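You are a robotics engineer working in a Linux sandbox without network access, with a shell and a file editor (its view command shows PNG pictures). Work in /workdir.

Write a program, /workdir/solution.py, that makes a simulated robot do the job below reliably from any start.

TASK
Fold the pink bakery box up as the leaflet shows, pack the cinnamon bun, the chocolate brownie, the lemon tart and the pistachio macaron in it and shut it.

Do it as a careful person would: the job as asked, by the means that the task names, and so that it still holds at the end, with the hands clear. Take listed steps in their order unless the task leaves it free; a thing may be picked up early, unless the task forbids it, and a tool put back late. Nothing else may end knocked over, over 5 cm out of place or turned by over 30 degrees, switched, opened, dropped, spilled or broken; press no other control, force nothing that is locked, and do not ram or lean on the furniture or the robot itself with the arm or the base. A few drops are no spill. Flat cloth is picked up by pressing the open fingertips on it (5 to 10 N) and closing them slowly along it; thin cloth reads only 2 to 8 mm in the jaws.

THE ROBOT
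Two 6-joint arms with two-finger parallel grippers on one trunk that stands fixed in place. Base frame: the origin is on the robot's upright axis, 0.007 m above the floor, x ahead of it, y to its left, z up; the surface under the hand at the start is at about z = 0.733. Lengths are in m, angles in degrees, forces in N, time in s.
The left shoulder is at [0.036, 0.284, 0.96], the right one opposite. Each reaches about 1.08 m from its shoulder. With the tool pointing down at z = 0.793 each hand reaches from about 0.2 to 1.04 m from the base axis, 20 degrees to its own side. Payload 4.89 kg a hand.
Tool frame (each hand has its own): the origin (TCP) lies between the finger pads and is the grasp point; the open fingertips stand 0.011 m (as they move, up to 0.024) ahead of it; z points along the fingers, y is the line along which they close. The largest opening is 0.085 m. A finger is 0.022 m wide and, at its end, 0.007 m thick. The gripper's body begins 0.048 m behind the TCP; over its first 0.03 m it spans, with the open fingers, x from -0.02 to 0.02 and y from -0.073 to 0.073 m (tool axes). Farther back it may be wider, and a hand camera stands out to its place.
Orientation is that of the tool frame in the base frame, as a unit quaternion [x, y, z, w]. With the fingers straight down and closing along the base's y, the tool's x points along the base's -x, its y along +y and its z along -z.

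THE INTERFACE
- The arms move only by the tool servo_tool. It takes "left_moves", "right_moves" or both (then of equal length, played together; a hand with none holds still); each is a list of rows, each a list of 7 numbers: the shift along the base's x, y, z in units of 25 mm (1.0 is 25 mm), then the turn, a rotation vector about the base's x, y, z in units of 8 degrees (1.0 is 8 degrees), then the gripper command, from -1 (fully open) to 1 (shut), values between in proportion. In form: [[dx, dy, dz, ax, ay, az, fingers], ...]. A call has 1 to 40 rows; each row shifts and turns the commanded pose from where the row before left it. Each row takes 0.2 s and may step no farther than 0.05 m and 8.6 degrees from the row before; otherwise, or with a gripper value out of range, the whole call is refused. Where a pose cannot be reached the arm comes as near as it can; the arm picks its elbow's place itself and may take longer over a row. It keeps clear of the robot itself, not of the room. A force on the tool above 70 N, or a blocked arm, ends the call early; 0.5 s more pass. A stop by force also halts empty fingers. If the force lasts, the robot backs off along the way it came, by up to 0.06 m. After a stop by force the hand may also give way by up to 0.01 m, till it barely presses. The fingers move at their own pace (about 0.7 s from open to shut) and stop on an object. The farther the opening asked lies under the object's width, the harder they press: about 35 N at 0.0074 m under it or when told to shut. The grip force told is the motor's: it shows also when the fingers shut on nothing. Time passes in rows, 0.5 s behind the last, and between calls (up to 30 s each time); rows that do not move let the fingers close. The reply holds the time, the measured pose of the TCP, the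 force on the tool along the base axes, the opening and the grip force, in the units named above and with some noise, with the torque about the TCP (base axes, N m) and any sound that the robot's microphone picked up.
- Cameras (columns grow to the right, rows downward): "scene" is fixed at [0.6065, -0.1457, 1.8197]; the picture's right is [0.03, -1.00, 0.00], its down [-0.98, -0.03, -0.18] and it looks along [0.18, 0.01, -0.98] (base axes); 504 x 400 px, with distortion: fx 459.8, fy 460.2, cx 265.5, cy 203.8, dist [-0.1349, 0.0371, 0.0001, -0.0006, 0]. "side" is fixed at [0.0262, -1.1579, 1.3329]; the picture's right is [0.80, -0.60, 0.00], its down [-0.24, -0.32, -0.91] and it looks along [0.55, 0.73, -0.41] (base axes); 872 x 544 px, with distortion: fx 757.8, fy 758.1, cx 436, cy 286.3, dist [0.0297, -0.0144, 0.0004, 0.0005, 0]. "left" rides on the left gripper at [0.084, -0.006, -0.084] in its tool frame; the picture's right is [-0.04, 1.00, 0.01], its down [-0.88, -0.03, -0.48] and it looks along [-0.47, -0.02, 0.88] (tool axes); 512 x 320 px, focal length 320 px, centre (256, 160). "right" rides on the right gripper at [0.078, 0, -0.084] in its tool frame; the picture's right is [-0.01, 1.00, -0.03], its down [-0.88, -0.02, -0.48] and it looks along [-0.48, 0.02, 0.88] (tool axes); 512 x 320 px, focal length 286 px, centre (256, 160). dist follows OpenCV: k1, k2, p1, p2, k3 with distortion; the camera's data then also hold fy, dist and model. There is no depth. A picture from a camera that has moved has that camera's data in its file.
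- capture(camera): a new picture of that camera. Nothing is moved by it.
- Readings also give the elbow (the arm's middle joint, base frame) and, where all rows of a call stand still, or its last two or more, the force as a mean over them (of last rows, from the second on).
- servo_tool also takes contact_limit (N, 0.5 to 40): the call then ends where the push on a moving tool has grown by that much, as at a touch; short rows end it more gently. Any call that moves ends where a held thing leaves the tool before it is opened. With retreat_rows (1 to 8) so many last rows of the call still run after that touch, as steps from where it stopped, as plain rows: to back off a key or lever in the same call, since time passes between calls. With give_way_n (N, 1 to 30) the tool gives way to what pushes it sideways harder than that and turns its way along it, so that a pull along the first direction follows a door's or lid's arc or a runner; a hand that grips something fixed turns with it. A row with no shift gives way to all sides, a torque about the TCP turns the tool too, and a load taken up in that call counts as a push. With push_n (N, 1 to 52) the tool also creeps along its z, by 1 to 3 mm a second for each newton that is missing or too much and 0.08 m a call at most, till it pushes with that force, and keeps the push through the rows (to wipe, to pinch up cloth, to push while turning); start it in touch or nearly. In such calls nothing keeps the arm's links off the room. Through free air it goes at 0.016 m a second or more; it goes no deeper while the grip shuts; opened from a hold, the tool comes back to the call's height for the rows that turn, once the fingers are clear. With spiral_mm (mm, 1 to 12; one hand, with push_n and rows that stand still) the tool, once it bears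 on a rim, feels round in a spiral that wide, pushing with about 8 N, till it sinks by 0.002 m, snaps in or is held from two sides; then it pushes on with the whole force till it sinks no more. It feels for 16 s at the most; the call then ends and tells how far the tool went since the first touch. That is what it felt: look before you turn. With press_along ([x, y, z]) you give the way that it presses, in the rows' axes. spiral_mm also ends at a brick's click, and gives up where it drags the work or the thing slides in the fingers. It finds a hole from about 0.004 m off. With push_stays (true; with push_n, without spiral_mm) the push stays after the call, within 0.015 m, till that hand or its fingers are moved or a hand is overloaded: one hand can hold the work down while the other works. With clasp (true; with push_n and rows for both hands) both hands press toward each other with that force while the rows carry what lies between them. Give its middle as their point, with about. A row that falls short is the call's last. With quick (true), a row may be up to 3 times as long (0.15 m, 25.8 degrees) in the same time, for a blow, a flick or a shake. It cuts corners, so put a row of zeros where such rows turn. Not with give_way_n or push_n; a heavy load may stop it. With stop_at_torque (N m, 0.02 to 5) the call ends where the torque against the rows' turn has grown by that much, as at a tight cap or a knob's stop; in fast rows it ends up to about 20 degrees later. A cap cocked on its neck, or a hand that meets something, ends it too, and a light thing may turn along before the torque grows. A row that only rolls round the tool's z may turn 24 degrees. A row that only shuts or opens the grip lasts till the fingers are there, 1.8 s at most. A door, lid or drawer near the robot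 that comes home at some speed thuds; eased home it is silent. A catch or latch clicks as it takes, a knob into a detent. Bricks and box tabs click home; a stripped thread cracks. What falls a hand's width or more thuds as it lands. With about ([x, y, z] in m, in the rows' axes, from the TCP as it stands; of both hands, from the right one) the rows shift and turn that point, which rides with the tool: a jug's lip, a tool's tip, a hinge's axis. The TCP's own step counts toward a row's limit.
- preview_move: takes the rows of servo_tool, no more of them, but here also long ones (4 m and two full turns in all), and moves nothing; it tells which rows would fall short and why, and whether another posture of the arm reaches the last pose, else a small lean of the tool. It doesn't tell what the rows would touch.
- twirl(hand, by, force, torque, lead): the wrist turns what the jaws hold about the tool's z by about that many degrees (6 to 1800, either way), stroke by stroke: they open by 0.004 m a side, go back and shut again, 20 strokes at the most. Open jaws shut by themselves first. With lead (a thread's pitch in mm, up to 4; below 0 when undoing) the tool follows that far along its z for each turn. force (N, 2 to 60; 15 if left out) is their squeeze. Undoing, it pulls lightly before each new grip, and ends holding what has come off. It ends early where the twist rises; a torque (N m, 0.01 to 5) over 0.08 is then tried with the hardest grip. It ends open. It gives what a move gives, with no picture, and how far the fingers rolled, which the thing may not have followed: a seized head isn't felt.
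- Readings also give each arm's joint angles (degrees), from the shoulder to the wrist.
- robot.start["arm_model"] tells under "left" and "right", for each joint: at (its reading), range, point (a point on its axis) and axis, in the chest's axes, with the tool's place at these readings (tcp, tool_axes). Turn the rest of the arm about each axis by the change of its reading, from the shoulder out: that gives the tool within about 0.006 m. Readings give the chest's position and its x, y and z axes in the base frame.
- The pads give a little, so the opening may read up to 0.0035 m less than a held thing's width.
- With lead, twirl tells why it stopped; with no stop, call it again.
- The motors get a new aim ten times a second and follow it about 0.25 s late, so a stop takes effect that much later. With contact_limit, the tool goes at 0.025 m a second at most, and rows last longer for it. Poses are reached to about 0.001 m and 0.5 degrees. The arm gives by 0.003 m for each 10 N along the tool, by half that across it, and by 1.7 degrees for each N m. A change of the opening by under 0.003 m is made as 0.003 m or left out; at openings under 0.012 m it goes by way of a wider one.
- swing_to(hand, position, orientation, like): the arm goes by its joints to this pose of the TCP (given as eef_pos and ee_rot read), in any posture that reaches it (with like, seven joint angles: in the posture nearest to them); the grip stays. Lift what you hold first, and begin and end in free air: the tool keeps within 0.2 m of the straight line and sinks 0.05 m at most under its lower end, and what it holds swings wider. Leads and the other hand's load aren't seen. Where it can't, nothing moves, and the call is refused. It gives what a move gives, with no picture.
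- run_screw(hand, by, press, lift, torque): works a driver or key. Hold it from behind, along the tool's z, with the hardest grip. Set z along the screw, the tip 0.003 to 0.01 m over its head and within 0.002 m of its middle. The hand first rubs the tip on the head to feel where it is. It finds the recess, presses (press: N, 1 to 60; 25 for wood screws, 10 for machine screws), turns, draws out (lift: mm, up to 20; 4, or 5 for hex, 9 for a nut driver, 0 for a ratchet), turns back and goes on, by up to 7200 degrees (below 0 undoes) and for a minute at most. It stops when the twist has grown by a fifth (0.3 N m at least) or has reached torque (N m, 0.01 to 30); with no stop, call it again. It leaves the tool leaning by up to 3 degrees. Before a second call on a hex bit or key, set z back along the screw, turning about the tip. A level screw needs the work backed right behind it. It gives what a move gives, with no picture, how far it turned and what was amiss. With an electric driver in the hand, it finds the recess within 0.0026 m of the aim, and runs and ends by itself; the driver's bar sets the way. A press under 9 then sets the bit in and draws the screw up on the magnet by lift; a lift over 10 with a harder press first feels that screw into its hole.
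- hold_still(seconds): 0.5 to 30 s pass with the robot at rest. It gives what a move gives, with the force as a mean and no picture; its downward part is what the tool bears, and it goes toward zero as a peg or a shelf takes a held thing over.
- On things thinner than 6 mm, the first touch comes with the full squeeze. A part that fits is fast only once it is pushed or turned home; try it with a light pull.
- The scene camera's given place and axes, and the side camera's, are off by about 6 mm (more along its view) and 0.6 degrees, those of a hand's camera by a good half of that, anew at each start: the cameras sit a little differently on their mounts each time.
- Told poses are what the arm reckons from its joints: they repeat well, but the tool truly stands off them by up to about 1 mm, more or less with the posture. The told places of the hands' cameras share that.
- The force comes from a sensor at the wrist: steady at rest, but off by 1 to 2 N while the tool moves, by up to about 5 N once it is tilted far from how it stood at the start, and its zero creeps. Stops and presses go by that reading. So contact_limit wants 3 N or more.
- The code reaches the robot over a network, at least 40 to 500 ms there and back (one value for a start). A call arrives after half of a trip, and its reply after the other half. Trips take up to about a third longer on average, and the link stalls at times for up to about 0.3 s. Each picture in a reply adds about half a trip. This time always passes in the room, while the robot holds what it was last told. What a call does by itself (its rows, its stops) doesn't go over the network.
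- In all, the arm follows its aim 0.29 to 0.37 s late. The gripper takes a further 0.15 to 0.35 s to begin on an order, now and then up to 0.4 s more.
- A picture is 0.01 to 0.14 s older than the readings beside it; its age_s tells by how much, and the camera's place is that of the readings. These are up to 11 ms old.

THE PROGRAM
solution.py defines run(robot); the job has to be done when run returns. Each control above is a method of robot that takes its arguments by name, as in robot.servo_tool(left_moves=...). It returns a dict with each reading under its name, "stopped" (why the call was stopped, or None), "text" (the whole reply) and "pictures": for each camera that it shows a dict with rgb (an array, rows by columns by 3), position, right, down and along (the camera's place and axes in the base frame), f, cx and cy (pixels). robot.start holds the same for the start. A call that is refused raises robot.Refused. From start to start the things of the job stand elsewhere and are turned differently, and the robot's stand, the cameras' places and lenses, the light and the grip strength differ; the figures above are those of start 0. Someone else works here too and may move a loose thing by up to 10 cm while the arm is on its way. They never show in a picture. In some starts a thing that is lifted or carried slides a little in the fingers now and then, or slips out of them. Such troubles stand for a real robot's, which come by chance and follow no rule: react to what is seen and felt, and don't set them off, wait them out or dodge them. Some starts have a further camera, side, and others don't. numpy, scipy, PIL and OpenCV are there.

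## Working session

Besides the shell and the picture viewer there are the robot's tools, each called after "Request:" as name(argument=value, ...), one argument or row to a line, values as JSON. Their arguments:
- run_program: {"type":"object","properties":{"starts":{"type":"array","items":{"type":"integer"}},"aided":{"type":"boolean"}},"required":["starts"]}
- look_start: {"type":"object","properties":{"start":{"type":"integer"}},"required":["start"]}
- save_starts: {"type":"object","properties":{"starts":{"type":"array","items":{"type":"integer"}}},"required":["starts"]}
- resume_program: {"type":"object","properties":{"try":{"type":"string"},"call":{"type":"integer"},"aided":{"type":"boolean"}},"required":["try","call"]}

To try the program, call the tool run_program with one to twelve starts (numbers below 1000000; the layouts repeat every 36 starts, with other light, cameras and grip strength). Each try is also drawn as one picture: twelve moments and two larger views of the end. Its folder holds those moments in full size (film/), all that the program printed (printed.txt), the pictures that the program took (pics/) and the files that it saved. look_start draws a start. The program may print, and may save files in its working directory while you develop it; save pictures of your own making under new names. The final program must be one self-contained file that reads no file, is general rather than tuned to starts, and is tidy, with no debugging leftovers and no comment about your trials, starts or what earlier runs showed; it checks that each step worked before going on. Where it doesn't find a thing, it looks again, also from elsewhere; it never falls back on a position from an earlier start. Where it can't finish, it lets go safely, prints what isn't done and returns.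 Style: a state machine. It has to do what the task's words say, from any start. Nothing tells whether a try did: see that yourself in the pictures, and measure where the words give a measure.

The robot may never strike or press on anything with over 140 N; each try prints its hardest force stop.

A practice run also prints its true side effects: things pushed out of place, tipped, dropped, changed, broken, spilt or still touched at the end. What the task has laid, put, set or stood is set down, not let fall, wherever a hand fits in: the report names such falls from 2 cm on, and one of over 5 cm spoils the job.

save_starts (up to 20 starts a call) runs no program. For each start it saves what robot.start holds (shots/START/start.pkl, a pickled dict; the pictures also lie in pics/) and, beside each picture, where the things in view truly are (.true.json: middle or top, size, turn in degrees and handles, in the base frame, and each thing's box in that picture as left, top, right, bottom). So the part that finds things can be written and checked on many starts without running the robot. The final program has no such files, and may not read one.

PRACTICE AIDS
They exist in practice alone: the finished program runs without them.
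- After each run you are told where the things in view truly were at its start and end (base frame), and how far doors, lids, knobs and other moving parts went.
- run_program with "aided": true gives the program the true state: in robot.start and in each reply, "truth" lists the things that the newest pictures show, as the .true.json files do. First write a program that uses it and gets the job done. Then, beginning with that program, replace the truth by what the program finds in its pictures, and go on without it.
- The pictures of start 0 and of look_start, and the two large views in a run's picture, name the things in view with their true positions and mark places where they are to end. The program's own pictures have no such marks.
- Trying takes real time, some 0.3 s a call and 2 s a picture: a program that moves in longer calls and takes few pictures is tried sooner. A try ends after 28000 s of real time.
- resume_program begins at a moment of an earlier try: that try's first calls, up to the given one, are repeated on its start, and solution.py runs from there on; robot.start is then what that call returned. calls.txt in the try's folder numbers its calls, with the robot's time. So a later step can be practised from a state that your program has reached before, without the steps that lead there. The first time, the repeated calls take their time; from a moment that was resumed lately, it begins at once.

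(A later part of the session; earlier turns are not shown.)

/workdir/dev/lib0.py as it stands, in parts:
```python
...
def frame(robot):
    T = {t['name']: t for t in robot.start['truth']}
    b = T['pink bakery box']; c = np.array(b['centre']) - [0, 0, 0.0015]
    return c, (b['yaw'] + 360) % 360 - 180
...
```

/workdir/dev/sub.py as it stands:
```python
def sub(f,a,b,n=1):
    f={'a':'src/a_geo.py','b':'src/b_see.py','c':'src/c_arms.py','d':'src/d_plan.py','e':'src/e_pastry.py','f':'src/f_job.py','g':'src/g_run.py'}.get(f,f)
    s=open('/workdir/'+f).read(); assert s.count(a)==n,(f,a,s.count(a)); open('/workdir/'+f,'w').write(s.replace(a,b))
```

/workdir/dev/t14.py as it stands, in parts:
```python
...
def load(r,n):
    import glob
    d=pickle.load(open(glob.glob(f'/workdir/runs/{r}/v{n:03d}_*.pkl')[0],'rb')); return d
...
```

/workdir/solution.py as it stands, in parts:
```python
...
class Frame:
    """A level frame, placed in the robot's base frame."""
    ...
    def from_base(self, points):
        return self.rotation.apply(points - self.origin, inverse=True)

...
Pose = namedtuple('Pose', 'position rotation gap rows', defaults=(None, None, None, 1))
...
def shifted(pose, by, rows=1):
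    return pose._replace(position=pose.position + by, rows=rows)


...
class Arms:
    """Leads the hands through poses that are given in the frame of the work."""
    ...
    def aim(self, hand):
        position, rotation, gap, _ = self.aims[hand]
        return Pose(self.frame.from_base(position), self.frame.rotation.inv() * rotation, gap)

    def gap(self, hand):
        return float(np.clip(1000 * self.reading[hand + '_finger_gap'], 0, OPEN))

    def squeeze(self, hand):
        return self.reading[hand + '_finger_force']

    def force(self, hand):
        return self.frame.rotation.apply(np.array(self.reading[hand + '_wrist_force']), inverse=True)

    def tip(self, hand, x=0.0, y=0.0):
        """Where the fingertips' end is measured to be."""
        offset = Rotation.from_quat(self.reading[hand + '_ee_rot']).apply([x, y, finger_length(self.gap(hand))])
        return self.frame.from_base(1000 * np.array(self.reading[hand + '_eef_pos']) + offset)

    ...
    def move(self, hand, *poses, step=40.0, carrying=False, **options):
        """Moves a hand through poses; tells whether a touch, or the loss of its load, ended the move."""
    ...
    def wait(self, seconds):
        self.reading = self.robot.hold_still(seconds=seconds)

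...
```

```bash
cd /workdir; python3 - <<'E'
import pickle
d=pickle.load(open('runs/057_start72/st332.pkl','rb')); print(d['arms']['aims']['left'], d['arms']['frame'], d['T']['pistachio macaron'])
E
sed -n '330,339p' runs/057_start72/calls.txt | cut -c1-200
cat > dev/x3.py <<'E'

import pickle
def run(robot):
    d = pickle.load(open('/workdir/runs/057_start72/st332.pkl', 'rb'))
    A = Arms(robot); A.frame = Frame(*d['arms']['frame'][1:]); h = 'left'
    A.aims[h] = A.aims[h]._replace(gap=d['arms']['aims']['left'][2][2])
    def rd(tag):
        r = A.reading; T = {t['name']: t for t in r.get('truth', [])}.get('pistachio macaron')
        print(tag, r['clock'], A.tip(h).round(1), A.force(h).round(1), round(A.aims[h].gap, 1), A.gap(h), A.squeeze(h), r['stopped'], [l for l in r['text'].split('\n') if 'heard' in l], T and (A.frame.from_base(np.array(T['centre']) * 1000).round(0), T.get('tilt')))
    rd('start')
    pose = shifted(A.aim(h), -8 * W)._replace(gap=None)
    A.move(h, shifted(pose, -1.5 * W), step=1.5, contact_limit=3); rd('down')
    for _ in range(2):
        A.wait(0.5); rd('wait')
    A.move(h, Pose(gap=A.aim(h).gap + 13, rows=3), Pose(rows=2)); rd('open')
E
cat src/[a-e]_*.py dev/x3.py > solution.py
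```

```text
('#N', 'Pose', [array([916.8, 107.4, 773.4]), Rotation.from_matrix(array([[-8.17006990e-01,  5.49856086e-01,  1.73660197e-01],
                            [ 5.37840411e-01,  8.35259412e-01, -1.14321508e-01],
                            [-2.07911691e-01, -6.93889390e-18, -9.78147601e-01]])), np.float64(43.099999999999966), 1]) ('#F', array([ 764.03127398, -153.53720287,  732.5949329 ]), np.float64(-3.3571404010757395)) {'name': 'pistachio macaron', 'centre': [0.918, 0.106, 0.757], 'size': [0.044, 0.043, 0.026], 'yaw': 52.0, 'tilt': 0, 'foot_top_z': [0.744, 0.77]}
330 822.3 s servo_tool
331 823.3 s servo_tool
332 824.3 s servo_tool
333 826.3 s servo_tool
334 831.5 s servo_tool
335 835.3 s servo_tool
336 837.8 s servo_tool
337 839.8 s servo_tool
338 841.9 s servo_tool
339 843.7 s servo_tool
```

Request:
resume_program(
  try="057_start72",
  call=335,
  aided=true,
)

```text
start 72: the program ran to its end; ended at 842 s after 4 calls; force stops 0; side effects: bake macaron broken; picture: runs/058_start72/film.png
truly, at the start (base frame, m): pink bakery box middle [0.749, -0.244, 0.734], turned 167.0 degrees; cinnamon bun middle [0.841, 0.051, 0.758], turned -176.0 degrees; pink bakery box inside top [0.748, -0.246, 0.736], turned 167.0 degrees; chocolate brownie middle [0.775, 0.102, 0.756], turned -14.0 degrees; lemon tart middle [0.697, 0.066, 0.755], turned -113.0 degrees; pistachio macaron middle [0.918, 0.107, 0.757], turned 52.0 degrees; pink bakery box right back ear middle [0.613, -0.334, 0.734], turned to 0.0 degrees (shut 90.0, open 0.0); pink bakery box right side middle [0.638, -0.219, 0.734], turned to 0.0 degrees (shut 90.0, open 0.0); pink bakery box back wall middle [0.723, -0.359, 0.734], turned to -0.0 degrees (shut 90.0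, open 0.0); pink bakery box right lid wing middle [0.597, -0.451, 0.734], turned to 0.0 degrees (shut 90.0, open 0.0); pink bakery box right front ear middle [0.664, -0.105, 0.734], turned to -0.0 degrees (shut 90.0, open 0.0); walnut serving board middle [0.817, 0.088, 0.738], turned -91.0 degrees; pink bakery box lid middle [0.698, -0.47, 0.734], turned to 0.0 degrees (shut 90.0, open 0.0); dish cloth middle [0.85, 0.523, 0.894], its own corners [[0.777, 0.597, 0.894], [0.778, 0.593, 0.895], [0.929, 0.585, 0.895], [0.928, 0.586, 0.894]], 52% lying open; pink bakery box front wall middle [0.775, -0.129, 0.734], turned to -0.0 degrees (shut 90.0, open 0.0); pink bakery box wall top middle [0.781, -0.1, 0.734], turned to -0.0 degrees (shut 90.0, open 0.0)
truly, at the end (base frame, m): pink bakery box middle [0.763, -0.155, 0.734], turned 177.0 degrees; cinnamon bun middle [0.841, 0.051, 0.758], turned -176.0 degrees; pink bakery box inside top [0.763, -0.157, 0.736], turned 177.0 degrees; chocolate brownie middle [0.775, 0.102, 0.756], turned -14.0 degrees; lemon tart middle [0.697, 0.066, 0.755], turned -113.0 degrees; pistachio macaron middle [-8.575, -6.435, -59.994], turned 52.0 degrees; pink bakery box left back ear middle [0.815, -0.243, 0.761], turned to 96.8 degrees (shut 90.0, open 0.0); pink bakery box left side middle [0.85, -0.16, 0.761], turned to 90.3 degrees (shut 90.0, open 0.0); pink bakery box back wall middle [0.756, -0.268, 0.751], turned to 37.8 degrees (shut 90.0, open 0.0); pink bakery box right back ear middle [0.701, -0.236, 0.761], turned to 96.3 degrees (shut 90.0, open 0.0); pink bakery box inner wall middle [0.769, -0.071, 0.762], turned to 97.9 degrees (shut 90.0, open 0.0); pink bakery box right side middle [0.677, -0.15, 0.761], turned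 to 90.3 degrees (shut 90.0, open 0.0); pink bakery box left front ear middle [0.826, -0.07, 0.761], turned to 89.6 degrees (shut 90.0, open 0.0); pink bakery box wall top middle [0.769, -0.067, 0.788], turned to 81.3 degrees (shut 90.0, open 0.0); pink bakery box front wall middle [0.769, -0.063, 0.761], turned to 89.5 degrees (shut 90.0, open 0.0); pink bakery box right front ear middle [0.712, -0.063, 0.761], turned to 89.6 degrees (shut 90.0, open 0.0)
truly, parts that move: pink bakery box right back ear turns from 90 (shut) to 0 (open) degrees: 0 at the start, -0.1 to 162.7 on the way, 96.3 at the end; pink bakery box right side turns from 90 (shut) to 0 (open) degrees: 0 at the start, 0 to 134.2 on the way, 90.3 at the end; pink bakery box back wall turns from 90 (shut) to 0 (open) degrees: -0 at the start, -3.3 to 37.8 on the way, 37.8 at the end; pink bakery box right lid wing turns from 90 (shut) to 0 (open) degrees: 0 at the start, 0 to 156.6 on the way, 93.3 at the end; pink bakery box right front ear turns from 90 (shut) to 0 (open) degrees: -0 at the start, -0.1 to 154.3 on the way, 89.6 at the end; pink bakery box lid turns from 90 (shut) to 0 (open) degrees: 0 at the start, -1.5 to 18.9 on the way, 5.9 at the end; pink bakery box front wall turns from 90 (shut) to 0 (open) degrees: -0 at the start, -0.1 to 90.3 on the way, 89.5 at the end; pink bakery box wall top turns from 90 (shut) to 0 (open) degrees: -0 at the start, -0.1 to 83.2 on the way, 81.3 at the end
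start 835.3 [ 35.2 -37.1  18.5] [-0.2  1.4 -1.1] 43.1 44.3 1.8 None [] (array([ 32., -36.,  23.]), 0)
down 837.7 [ 35.3 -37.1  11.1] [ 0.2  1.1 -0.9] 43.1 44.3 3.1 stopped in row 7 (left hand): the force on the tool changed by as much as was asked; the commanded pose now lies on the row's line, as far along as the tool got [] (array([ 32., -36.,  17.]), 0)
wait 838.9 [ 35.3 -37.   11.2] [-0.1  0.9 -1. ] 43.1 42.8 0.1 None ['heard: crash'] (array([ -8955.,  -6818., -60727.]), 0)
wait 840.1 [ 35.3 -37.   11.1] [ 0.2  0.8 -1. ] 43.1 42.8 0.1 None [] (array([ -8955.,  -6818., -60727.]), 0)
open 842.1 [ 34.8 -36.8  13.6] [ 0.2  0.7 -1.4] 56.1 56.7 0.0 None [] (array([ -8955.,  -6818., -60727.]), 0)
```

```bash
cd /workdir; python3 - <<'E'
s=open('dev/x3.py').read(); s=s[:s.index("    pose = shifted")]
open('dev/x3h.py','w').write(s.replace("r['stopped'], [l","(r['stopped'] or '')[:60], [l"))
E
cat src/[a-e]_*.py dev/x3h.py - > solution.py <<'E'
    pose = shifted(A.aim(h), -8 * W)._replace(gap=None)
    for _ in range(4):
        A.wait(1); rd('wait')
    for w in (4, 2, 1, 0, -1, -1.5):
        A.move(h, shifted(pose, w * W, 2)); rd('down')
    for _ in range(3):
        A.wait(0.5); rd('wait')
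    A.move(h, shifted(pose, 8 * W, 4)); rd('up')
    A.move(h, shifted(pose, -5 * W), step=1.5, contact_limit=3); rd('down'); print(A.reading['text'][:1500])
    for _ in range(3):
        A.move(h, Pose(), carrying=True); rd('still')
E
```

```text
(no output)
```

Request:
resume_program(
  try="057_start72",
  call=335,
  aided=true,
)

```text
start 72: the program ran to its end; ended at 862 s after 18 calls; force stops 0; side effects: bake macaron broken; bakebox is still touched; picture: runs/059_start72/film.png
truly, at the start (base frame, m): pink bakery box middle [0.749, -0.244, 0.734], turned 167.0 degrees; cinnamon bun middle [0.841, 0.051, 0.758], turned -176.0 degrees; pink bakery box inside top [0.748, -0.246, 0.736], turned 167.0 degrees; chocolate brownie middle [0.775, 0.102, 0.756], turned -14.0 degrees; lemon tart middle [0.697, 0.066, 0.755], turned -113.0 degrees; pistachio macaron middle [0.918, 0.107, 0.757], turned 52.0 degrees; pink bakery box right back ear middle [0.613, -0.334, 0.734], turned to 0.0 degrees (shut 90.0, open 0.0); pink bakery box right side middle [0.638, -0.219, 0.734], turned to 0.0 degrees (shut 90.0, open 0.0); pink bakery box back wall middle [0.723, -0.359, 0.734], turned to -0.0 degrees (shut 90.0, open 0.0); pink bakery box right lid wing middle [0.597, -0.451, 0.734], turned to 0.0 degrees (shut 90.0, open 0.0); pink bakery box right front ear middle [0.664, -0.105, 0.734], turned to -0.0 degrees (shut 90.0, open 0.0); walnut serving board middle [0.817, 0.088, 0.738], turned -91.0 degrees; pink bakery box lid middle [0.698, -0.47, 0.734], turned to 0.0 degrees (shut 90.0, open 0.0); dish cloth middle [0.85, 0.523, 0.894], its own corners [[0.777, 0.597, 0.894], [0.778, 0.593, 0.895], [0.929, 0.585, 0.895],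 [0.928, 0.586, 0.894]], 52% lying open; pink bakery box front wall middle [0.775, -0.129, 0.734], turned to -0.0 degrees (shut 90.0, open 0.0); pink bakery box wall top middle [0.781, -0.1, 0.734], turned to -0.0 degrees (shut 90.0, open 0.0)
truly, at the end (base frame, m): pink bakery box middle [0.763, -0.155, 0.734], turned 177.0 degrees; cinnamon bun middle [0.841, 0.051, 0.758], turned -176.0 degrees; pink bakery box inside top [0.763, -0.157, 0.736], turned 177.0 degrees; chocolate brownie middle [0.775, 0.102, 0.756], turned -14.0 degrees; lemon tart middle [0.697, 0.066, 0.755], turned -113.0 degrees; pistachio macaron middle [-8.575, -6.435, -59.994], turned 51.0 degrees; pink bakery box left back ear middle [0.815, -0.243, 0.761], turned to 96.8 degrees (shut 90.0, open 0.0); pink bakery box left side middle [0.85, -0.16, 0.761], turned to 90.3 degrees (shut 90.0, open 0.0); pink bakery box back wall middle [0.757, -0.268, 0.751], turned to 37.8 degrees (shut 90.0, open 0.0); pink bakery box right back ear middle [0.701, -0.237, 0.761], turned to 96.3 degrees (shut 90.0, open 0.0); pink bakery box inner wall middle [0.769, -0.071, 0.762], turned to 97.9 degrees (shut 90.0, open 0.0); pink bakery box right side middle [0.677, -0.15, 0.761], turned to 90.3 degrees (shut 90.0, open 0.0); pink bakery box wall top middle [0.769, -0.067, 0.788], turned to 81.3 degrees (shut 90.0, open 0.0); pink bakery box front wall middle [0.769, -0.064, 0.761], turned to 89.5 degrees (shut 90.0, open 0.0); pink bakery box lid middle [0.751, -0.351, 0.827], turned to 5.9 degrees (shut 90.0, open 0.0); pink bakery box left lid wing middle [0.83, -0.344, 0.844], turned to 99.8 degrees (shut 90.0, open 0.0)
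truly, parts that move: pink bakery box right back ear turns from 90 (shut) to 0 (open) degrees: 0 at the start, 0 to 96.3 on the way, 96.3 at the end; pink bakery box right side turns from 90 (shut) to 0 (open) degrees: 0 at the start, 0 to 90.3 on the way, 90.3 at the end; pink bakery box back wall turns from 90 (shut) to 0 (open) degrees: -0 at the start, -0 to 37.8 on the way, 37.8 at the end; pink bakery box right lid wing turns from 90 (shut) to 0 (open) degrees: 0 at the start, 0 to 0 on the way, 0 at the end; pink bakery box right front ear turns from 90 (shut) to 0 (open) degrees: -0 at the start, -0 to -0 on the way, -0 at the end; pink bakery box lid turns from 90 (shut) to 0 (open) degrees: 0 at the start, 0 to 5.9 on the way, 5.9 at the end; pink bakery box front wall turns from 90 (shut) to 0 (open) degrees: -0 at the start, -0 to 89.5 on the way, 89.5 at the end; pink bakery box wall top turns from 90 (shut) to 0 (open) degrees: -0 at the start, -0 to 81.3 on the way, 81.3 at the end
[] (array([ 32., -36.,  23.]), 0)
down 843.3 [ 35.1 -37.1  14.8] [-0.2  1.  -1.2] 43.1 44.3 1.7  [] (array([ 32., -36.,  19.]), 0)
down 844.5 [ 35.4 -37.   12.6] [ 0.  1. -1.] 43.1 44.3 1.3  [] (array([ 32., -36.,  17.]), 0)
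down 845.7 [ 35.5 -37.2  11.7] [-0.1  1.6 -1.1] 43.1 44.3 1.7  [] (array([ 32., -36.,  16.]), 0)
down 846.9 [ 35.5 -37.2  11.7] [0.1 1.2 0.9] 43.1 44.3 2.3  [] (array([ 32., -36.,  16.]), 0)
down 849.7 [ 35.7 -37.6   9.2] [-0.1  1.5 -0.8] 43.1 42.8 0.0  ['heard: crash'] (array([ -8955.,  -6818., -60727.]), 0)
down 850.9 [ 35.7 -37.6   9.2] [-0.1  1.4 -0.8] 43.1 42.8 0.0  [] (array([ -8955.,  -6818., -60727.]), 0)
wait 852.1 [ 35.7 -37.6   9.2] [-0.2  1.6 -1.1] 43.1 42.8 0.1  [] (array([ -8955.,  -6818., -60727.]), 0)
wait 853.3 [ 35.7 -37.6   9.2] [ 0.   1.6 -0.9] 43.1 42.8 0.0  [] (array([ -8955.,  -6818., -60727.]), 0)
wait 854.5 [ 35.7 -37.6   9.2] [ 0.   1.4 -1.2] 43.1 42.8 0.1  [] (array([ -8955.,  -6818., -60727.]), 0)
up 856.1 [ 36.  -37.6  18.3] [ 0.3  1.  -1.9] 43.1 42.8 0.0  [] (array([ -8955.,  -6818., -60727.]), 0)
down 859.1 [ 35.4 -37.1   5.4] [ 0.2  0.9 -0.3] 43.1 42.8 0.1 stopped in row 9 (left hand): the force on the tool changed  [] (array([ -8955.,  -6818., -60727.]), 0)
clock: 859.1
left_eef_pos: [0.7935, -0.1902, 0.7596]
left_ee_rot: [0.286, 0.953, -0.03, 0.098]
left_wrist_force: [0.3, 0.9, -0.3]
left_ft_torque: [-0.15, 0.01, 0.0]
left_finger_gap: 0.0428
left_finger_force: 0.1
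left_joint angles: [31.6, 76.8, 0.0, 25.1, 113.7, 89.6, -1.7]
left_elbow: [0.4092, 0.197, 1.0571]
right_eef_pos: [0.4007, -0.52, 1.0198]
right_ee_rot: [0.0, 1.0, 0.002, -0.003]
right_wrist_force: [-0.1, 0.8, 0.2]
right_ft_torque: [-0.12, -0.04, -0.01]
right_finger_gap: 0.0853
right_finger_force: 0.1
right_joint angles: [-38.5, -20.6, 0.0, 124.7, 103.7, 90.0, -38.5]
right_elbow: [-0.0532, -0.3211, 1.358]
left joints allow a turn about the tool's z of: [170.0, -170.0]
chest position: [-0.0002, -0.0001, 0.96]
chest axes: [[1.0, 0.0, 0.0], [0.0, 1.0, 0.0], [0.0, 0.0, 1.0]]
stopped in row 9 (left hand): the force on the tool changed by as much as was asked; the commanded pose now lies on the row's line, as far along as the tool got
still 860.1 [ 35.4 -37.1   5.4] [ 0.1  1.4 -0.5] 43.1 42.8 0.0  [] (array([ -8955.,  -6818., -60727.]), 0)
still 861.1 [ 35.4 -37.1   5.4] [ 0.3  1.  -0.4] 43.1 42.8 0.0  [] (array([ -8955.,  -6818., -60727.]), 0)
still 862.1 [ 35.4 -37.1   5.4] [ 0.   0.9 -0.7] 43.1 42.8 0.1  [] (array([ -8955.,  -6818., -60727.]), 0)
```

```bash
cd /workdir; cat src/[a-e]_*.py dev/x3h.py - > solution.py <<'E'
    pose = shifted(A.aim(h), -8 * W)._replace(gap=None)
    A.move(h, shifted(pose, 1.5 * W, 5))
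    for g in np.arange(44.2, 40, -0.2):
        t = A.reading['clock']; A.move(h, Pose(gap=g + 3.8), Pose(gap=g), carrying=True); out = f'{g:.1f} {A.reading["clock"] - t:.1f}s {A.gap(h):.1f}:'
        crash = False
        for k in range(4):
            out += f' {A.squeeze(h)}' + ('S' if A.reading['stopped'] else '')
            if 'crash' in A.reading['text']: crash = True; out += 'X'
            if k < 3: A.move(h, Pose(), carrying=True)
        print(out)
        if crash: break
E
```

```text
(no output)
```

Request:
resume_program(
  try="057_start72",
  call=335,
)

```text
start 72: the program ran to its end; ended at 941 s after 89 calls; force stops 0; side effects: bake macaron is still touched; picture: runs/060_start72/film.png
truly, at the start (base frame, m): pink bakery box middle [0.749, -0.244, 0.734], turned 167.0 degrees; cinnamon bun middle [0.841, 0.051, 0.758], turned -176.0 degrees; pink bakery box inside top [0.748, -0.246, 0.736], turned 167.0 degrees; chocolate brownie middle [0.775, 0.102, 0.756], turned -14.0 degrees; lemon tart middle [0.697, 0.066, 0.755], turned -113.0 degrees; pistachio macaron middle [0.918, 0.107, 0.757], turned 52.0 degrees; pink bakery box right back ear middle [0.613, -0.334, 0.734], turned to 0.0 degrees (shut 90.0, open 0.0); pink bakery box right side middle [0.638, -0.219, 0.734], turned to 0.0 degrees (shut 90.0, open 0.0); pink bakery box back wall middle [0.723, -0.359, 0.734], turned to -0.0 degrees (shut 90.0, open 0.0); pink bakery box right lid wing middle [0.597, -0.451, 0.734], turned to 0.0 degrees (shut 90.0, open 0.0); pink bakery box right front ear middle [0.664, -0.105, 0.734], turned to -0.0 degrees (shut 90.0, open 0.0); walnut serving board middle [0.817, 0.088, 0.738], turned -91.0 degrees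; pink bakery box lid middle [0.698, -0.47, 0.734], turned to 0.0 degrees (shut 90.0, open 0.0); dish cloth middle [0.85, 0.523, 0.894], its own corners [[0.777, 0.597, 0.894], [0.778, 0.593, 0.895], [0.929, 0.585, 0.895], [0.928, 0.586, 0.894]], 52% lying open; pink bakery box front wall middle [0.775, -0.129, 0.734], turned to -0.0 degrees (shut 90.0, open 0.0); pink bakery box wall top middle [0.781, -0.1, 0.734], turned to -0.0 degrees (shut 90.0, open 0.0)
truly, at the end (base frame, m): pink bakery box middle [0.763, -0.155, 0.734], turned 177.0 degrees; cinnamon bun middle [0.841, 0.051, 0.758], turned -176.0 degrees; pink bakery box inside top [0.763, -0.157, 0.736], turned 177.0 degrees; chocolate brownie middle [0.775, 0.102, 0.756], turned -14.0 degrees; lemon tart middle [0.697, 0.066, 0.755], turned -113.0 degrees; pistachio macaron middle [0.794, -0.191, 0.749], turned 51.0 degrees; pink bakery box left back ear middle [0.815, -0.243, 0.761], turned to 96.8 degrees (shut 90.0, open 0.0); pink bakery box left side middle [0.85, -0.16, 0.761], turned to 90.3 degrees (shut 90.0, open 0.0); pink bakery box back wall middle [0.757, -0.268, 0.751], turned to 37.8 degrees (shut 90.0, open 0.0); pink bakery box right back ear middle [0.701, -0.237, 0.761], turned to 96.3 degrees (shut 90.0, open 0.0); pink bakery box inner wall middle [0.769, -0.071, 0.762], turned to 97.9 degrees (shut 90.0, open 0.0); pink bakery box right side middle [0.677, -0.15, 0.761], turned to 90.3 degrees (shut 90.0, open 0.0); pink bakery box wall top middle [0.769, -0.067, 0.788], turned to 81.2 degrees (shut 90.0, open 0.0); pink bakery box front wall middle [0.769, -0.064, 0.761], turned to 89.5 degrees (shut 90.0, open 0.0); pink bakery box left lid wing middle [0.831, -0.344, 0.844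], turned to 99.8 degrees (shut 90.0, open 0.0); pink bakery box lid middle [0.751, -0.351, 0.826], turned to 5.9 degrees (shut 90.0, open 0.0)
truly, parts that move: pink bakery box right back ear turns from 90 (shut) to 0 (open) degrees: 0 at the start, 0 to 96.3 on the way, 96.3 at the end; pink bakery box right side turns from 90 (shut) to 0 (open) degrees: 0 at the start, 0 to 90.3 on the way, 90.3 at the end; pink bakery box back wall turns from 90 (shut) to 0 (open) degrees: -0 at the start, -0 to 37.8 on the way, 37.8 at the end; pink bakery box right lid wing turns from 90 (shut) to 0 (open) degrees: 0 at the start, 0 to 0 on the way, 0 at the end; pink bakery box right front ear turns from 90 (shut) to 0 (open) degrees: -0 at the start, -0 to -0 on the way, -0 at the end; pink bakery box lid turns from 90 (shut) to 0 (open) degrees: 0 at the start, 0 to 5.9 on the way, 5.9 at the end; pink bakery box front wall turns from 90 (shut) to 0 (open) degrees: -0 at the start, -0 to 89.5 on the way, 89.5 at the end; pink bakery box wall top turns from 90 (shut) to 0 (open) degrees: -0 at the start, -0 to 81.3 on the way, 81.2 at the end
start 835.3 [ 35.2 -37.1  18.5] [-0.2  1.4 -1.1] 43.1 44.3 1.8  [] None
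44.2 2.0s 44.3: 0.7 0.0 0.4 0.4
44.0 1.8s 44.3: 0.1 0.0 0.1 0.0
43.8 1.8s 44.3: 1.7 1.3 1.9 1.4
43.6 1.8s 44.3: 0.2 0.3 0.6 0.2
43.4 1.8s 44.3: 2.2 1.7 1.8 1.6
43.2 1.8s 44.3: 1.6 1.3 1.6 1.1
43.0 1.8s 44.3: 2.3 1.7 2.0 2.1
42.8 1.9s 44.3: 3.0 2.3 2.2 2.3
42.6 1.9s 44.3: 4.1 3.5 4.6 4.5
42.4 1.1s 44.3: 3.3S 3.0 3.5 3.8
42.2 1.6s 44.3: 4.5 4.8 4.1 4.1
42.0 2.2s 44.3: 4.2 4.9 4.6 4.5
41.8 1.9s 44.3: 6.3 6.7 7.2 6.7
41.6 1.8s 44.3: 6.8 6.9 6.8 7.0
41.4 1.2s 44.3: 6.5 6.5 6.8 6.3
41.2 1.2s 44.3: 6.9 6.7 6.7 6.1
41.0 1.8s 44.3: 7.2 7.0 7.1 6.6
40.8 2.6s 44.3: 9.2 9.2 8.8 9.6
40.6 1.2s 44.3: 6.9S 9.0 8.9 8.9
40.4 1.2s 44.3: 7.1S 9.1 9.4 9.0
40.2 1.2s 44.3: 8.4S 9.2 9.5 9.2
40.0 2.2s 44.1: 11.3 10.5 11.3 11.4
```

```bash
cd /workdir; cat src/[a-e]_*.py dev/x3h.py - > solution.py <<'E'
    pose = shifted(A.aim(h), -8 * W)._replace(gap=None)
    def rd(tag):
        r = A.reading; T = {t['name']: t for t in r.get('truth', [])}.get('pistachio macaron')
        print(tag, f"{r['clock']:.1f} w{A.tip(h)[2]:.1f} F{A.force(h)[2]:.1f} {A.gap(h)}/{A.squeeze(h)}", 'S' * bool(r['stopped']), 'X' * ('crash' in r['text']), T and A.frame.from_base(np.array(T['centre']) * 1000).round(0), end='; ')
        if 'crash' in r['text']: raise SystemExit
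    for up in (8, 15):
        A.move(h, shifted(pose, up * W, 4), carrying=True); rd('up')
        A.move(h, Pose(gap=56, rows=3), Pose(rows=2), carrying=True); rd('drop')
        A.move(h, shifted(pose, 1 * W, 4)); A.move(h, Pose(gap=47, rows=3)); A.move(h, Pose(gap=44)); A.move(h, Pose(gap=47.1), Pose(gap=43.1), carrying=True);  A.move(h, Pose(gap=46.2), Pose(gap=42.4), carrying=True); rd('grip')
    for w in np.arange(1, -6, -0.5):
        A.move(h, shifted(pose, w * W), carrying=True); rd(w)
E
```

```text
(no output)
```

Request:
resume_program(
  try="057_start72",
  call=335,
  aided=true,
)

```text
start 72: the program ran to its end; ended at 873 s after 28 calls; force stops 0; side effects: bake macaron is still touched; picture: runs/061_start72/film.png
truly, at the start (base frame, m): pink bakery box middle [0.749, -0.244, 0.734], turned 167.0 degrees; cinnamon bun middle [0.841, 0.051, 0.758], turned -176.0 degrees; pink bakery box inside top [0.748, -0.246, 0.736], turned 167.0 degrees; chocolate brownie middle [0.775, 0.102, 0.756], turned -14.0 degrees; lemon tart middle [0.697, 0.066, 0.755], turned -113.0 degrees; pistachio macaron middle [0.918, 0.107, 0.757], turned 52.0 degrees; pink bakery box right back ear middle [0.613, -0.334, 0.734], turned to 0.0 degrees (shut 90.0, open 0.0); pink bakery box right side middle [0.638, -0.219, 0.734], turned to 0.0 degrees (shut 90.0, open 0.0); pink bakery box back wall middle [0.723, -0.359, 0.734], turned to -0.0 degrees (shut 90.0, open 0.0); pink bakery box right lid wing middle [0.597, -0.451, 0.734], turned to 0.0 degrees (shut 90.0, open 0.0); pink bakery box right front ear middle [0.664, -0.105, 0.734], turned to -0.0 degrees (shut 90.0, open 0.0); walnut serving board middle [0.817, 0.088,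 0.738], turned -91.0 degrees; pink bakery box lid middle [0.698, -0.47, 0.734], turned to 0.0 degrees (shut 90.0, open 0.0); dish cloth middle [0.85, 0.523, 0.894], its own corners [[0.777, 0.597, 0.894], [0.778, 0.593, 0.895], [0.929, 0.585, 0.895], [0.928, 0.586, 0.894]], 52% lying open; pink bakery box front wall middle [0.775, -0.129, 0.734], turned to -0.0 degrees (shut 90.0, open 0.0); pink bakery box wall top middle [0.781, -0.1, 0.734], turned to -0.0 degrees (shut 90.0, open 0.0)
truly, at the end (base frame, m): pink bakery box middle [0.763, -0.155, 0.734], turned 177.0 degrees; cinnamon bun middle [0.841, 0.051, 0.758], turned -176.0 degrees; pink bakery box inside top [0.763, -0.157, 0.736], turned 177.0 degrees; chocolate brownie middle [0.775, 0.102, 0.756], turned -14.0 degrees; lemon tart middle [0.697, 0.066, 0.755], turned -113.0 degrees; pistachio macaron middle [0.794, -0.191, 0.749], turned 50.0 degrees; pink bakery box left back ear middle [0.815, -0.243, 0.761], turned to 96.8 degrees (shut 90.0, open 0.0); pink bakery box left side middle [0.85, -0.16, 0.761], turned to 90.3 degrees (shut 90.0, open 0.0); pink bakery box back wall middle [0.757, -0.268, 0.751], turned to 37.8 degrees (shut 90.0, open 0.0); pink bakery box right back ear middle [0.701, -0.237, 0.761], turned to 96.3 degrees (shut 90.0, open 0.0); pink bakery box inner wall middle [0.769, -0.071, 0.762], turned to 97.9 degrees (shut 90.0, open 0.0); pink bakery box right side middle [0.677, -0.15, 0.761], turned to 90.3 degrees (shut 90.0, open 0.0); pink bakery box wall top middle [0.769, -0.067, 0.788], turned to 81.3 degrees (shut 90.0, open 0.0); pink bakery box front wall middle [0.769, -0.064, 0.761], turned to 89.5 degrees (shut 90.0, open 0.0); pink bakery box left lid wing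 middle [0.831, -0.344, 0.844], turned to 99.8 degrees (shut 90.0, open 0.0); pink bakery box lid middle [0.752, -0.351, 0.827], turned to 5.9 degrees (shut 90.0, open 0.0)
truly, parts that move: pink bakery box right back ear turns from 90 (shut) to 0 (open) degrees: 0 at the start, 0 to 96.3 on the way, 96.3 at the end; pink bakery box right side turns from 90 (shut) to 0 (open) degrees: 0 at the start, 0 to 90.3 on the way, 90.3 at the end; pink bakery box back wall turns from 90 (shut) to 0 (open) degrees: -0 at the start, -0 to 37.8 on the way, 37.8 at the end; pink bakery box right lid wing turns from 90 (shut) to 0 (open) degrees: 0 at the start, 0 to 0 on the way, 0 at the end; pink bakery box right front ear turns from 90 (shut) to 0 (open) degrees: -0 at the start, -0 to -0 on the way, -0 at the end; pink bakery box lid turns from 90 (shut) to 0 (open) degrees: 0 at the start, 0 to 5.9 on the way, 5.9 at the end; pink bakery box front wall turns from 90 (shut) to 0 (open) degrees: -0 at the start, -0 to 89.5 on the way, 89.5 at the end; pink bakery box wall top turns from 90 (shut) to 0 (open) degrees: -0 at the start, -0 to 81.3 on the way, 81.3 at the end
start 835.3 [ 35.2 -37.1  18.5] [-0.2  1.4 -1.1] 43.1 44.3 1.8  [] (array([ 32., -36.,  23.]), 0)
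up 836.9 w18.7 F-1.2 44.3/1.7   [ 32. -36.  23.]; drop 838.9 w20.8 F-0.8 56.099999999999994/0.1   [ 32. -36.  16.]; grip 847.0 w11.4 F-0.9 44.3/3.5   [ 32. -36.  16.]; up 848.6 w25.1 F-1.2 44.3/3.7   [ 32. -36.  29.]; drop 850.6 w27.1 F-1.2 56.099999999999994/0.0   [ 33. -34.  16.]; grip 859.1 w11.8 F-1.0 44.1/4.9   [ 32. -36.  16.]; 1.0 860.1 w11.8 F-1.3 44.1/4.9   [ 32. -36.  16.]; 0.5 861.1 w11.8 F1.1 44.1/4.9   [ 32. -36.  16.]; 0.0 862.1 w11.8 F1.5 44.1/4.2   [ 32. -36.  16.]; -0.5 863.1 w11.8 F2.9 44.1/4.9   [ 32. -36.  16.]; -1.0 864.1 w11.8 F3.1 44.1/4.8   [ 32. -36.  16.]; -1.5 865.1 w11.6 F4.2 44.1/4.4   [ 32. -36.  16.]; -2.0 866.1 w11.6 F4.6 44.1/4.7   [ 32. -36.  16.]; -2.5 867.1 w11.4 F4.2 44.1/4.9   [ 32. -36.  16.]; -3.0 868.1 w10.3 F4.6 44.1/5.1   [ 32. -36.  16.]; -3.5 869.1 w10.0 F4.2 44.1/4.6   [ 32. -36.  16.]; -4.0 870.1 w9.3 F4.5 44.1/5.3   [ 32. -36.  16.]; -4.5 871.0 w8.8 F3.7 44.1/4.8   [ 32. -36.  16.]; -5.0 872.0 w8.3 F4.0 44.1/4.6   [ 32. -36.  16.]; -5.5 873.0 w7.9 F4.2 44.1/4.2   [ 32. -36.  16.];
```

```bash
cd /workdir/dev; cat > /tmp/p.py <<'E'
from sub import sub
sub('f', '''            arms.move(hand, shifted(pose, -1.5 * W), step=1.5, contact_limit=3)''', '''            arms.move(hand, shifted(pose, 2 * W), step=0.7, contact_limit=3)''')
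sub('f', '''lowers it until it stands and lets go."""''', '''lowers it without pressing on it and lets go."""''')
E
PYTHONPATH=. python3 /tmp/p.py; cd ..; cat src/[a-z]_*.py > solution.py; python3 - <<'E'
import ast,re
s=open('/workdir/solution.py').read(); t=ast.parse(s)
names=[n.name for n in ast.walk(t) if isinstance(n,(ast.FunctionDef,ast.ClassDef))]+[x.id for n in t.body if isinstance(n,ast.Assign) for tt in n.targets for x in ast.walk(tt) if isinstance(x,ast.Name)]+[a.asname or a.name for n in t.body if isinstance(n,(ast.Import,ast.ImportFrom)) for a in n.names]
print([n for n in set(names) if len(re.findall(r'\b'+n+r'\b',s))<2], max(map(len,s.split('\n'))), len(s.split('\n')))
E
```

```text
['run'] 119 1450
```

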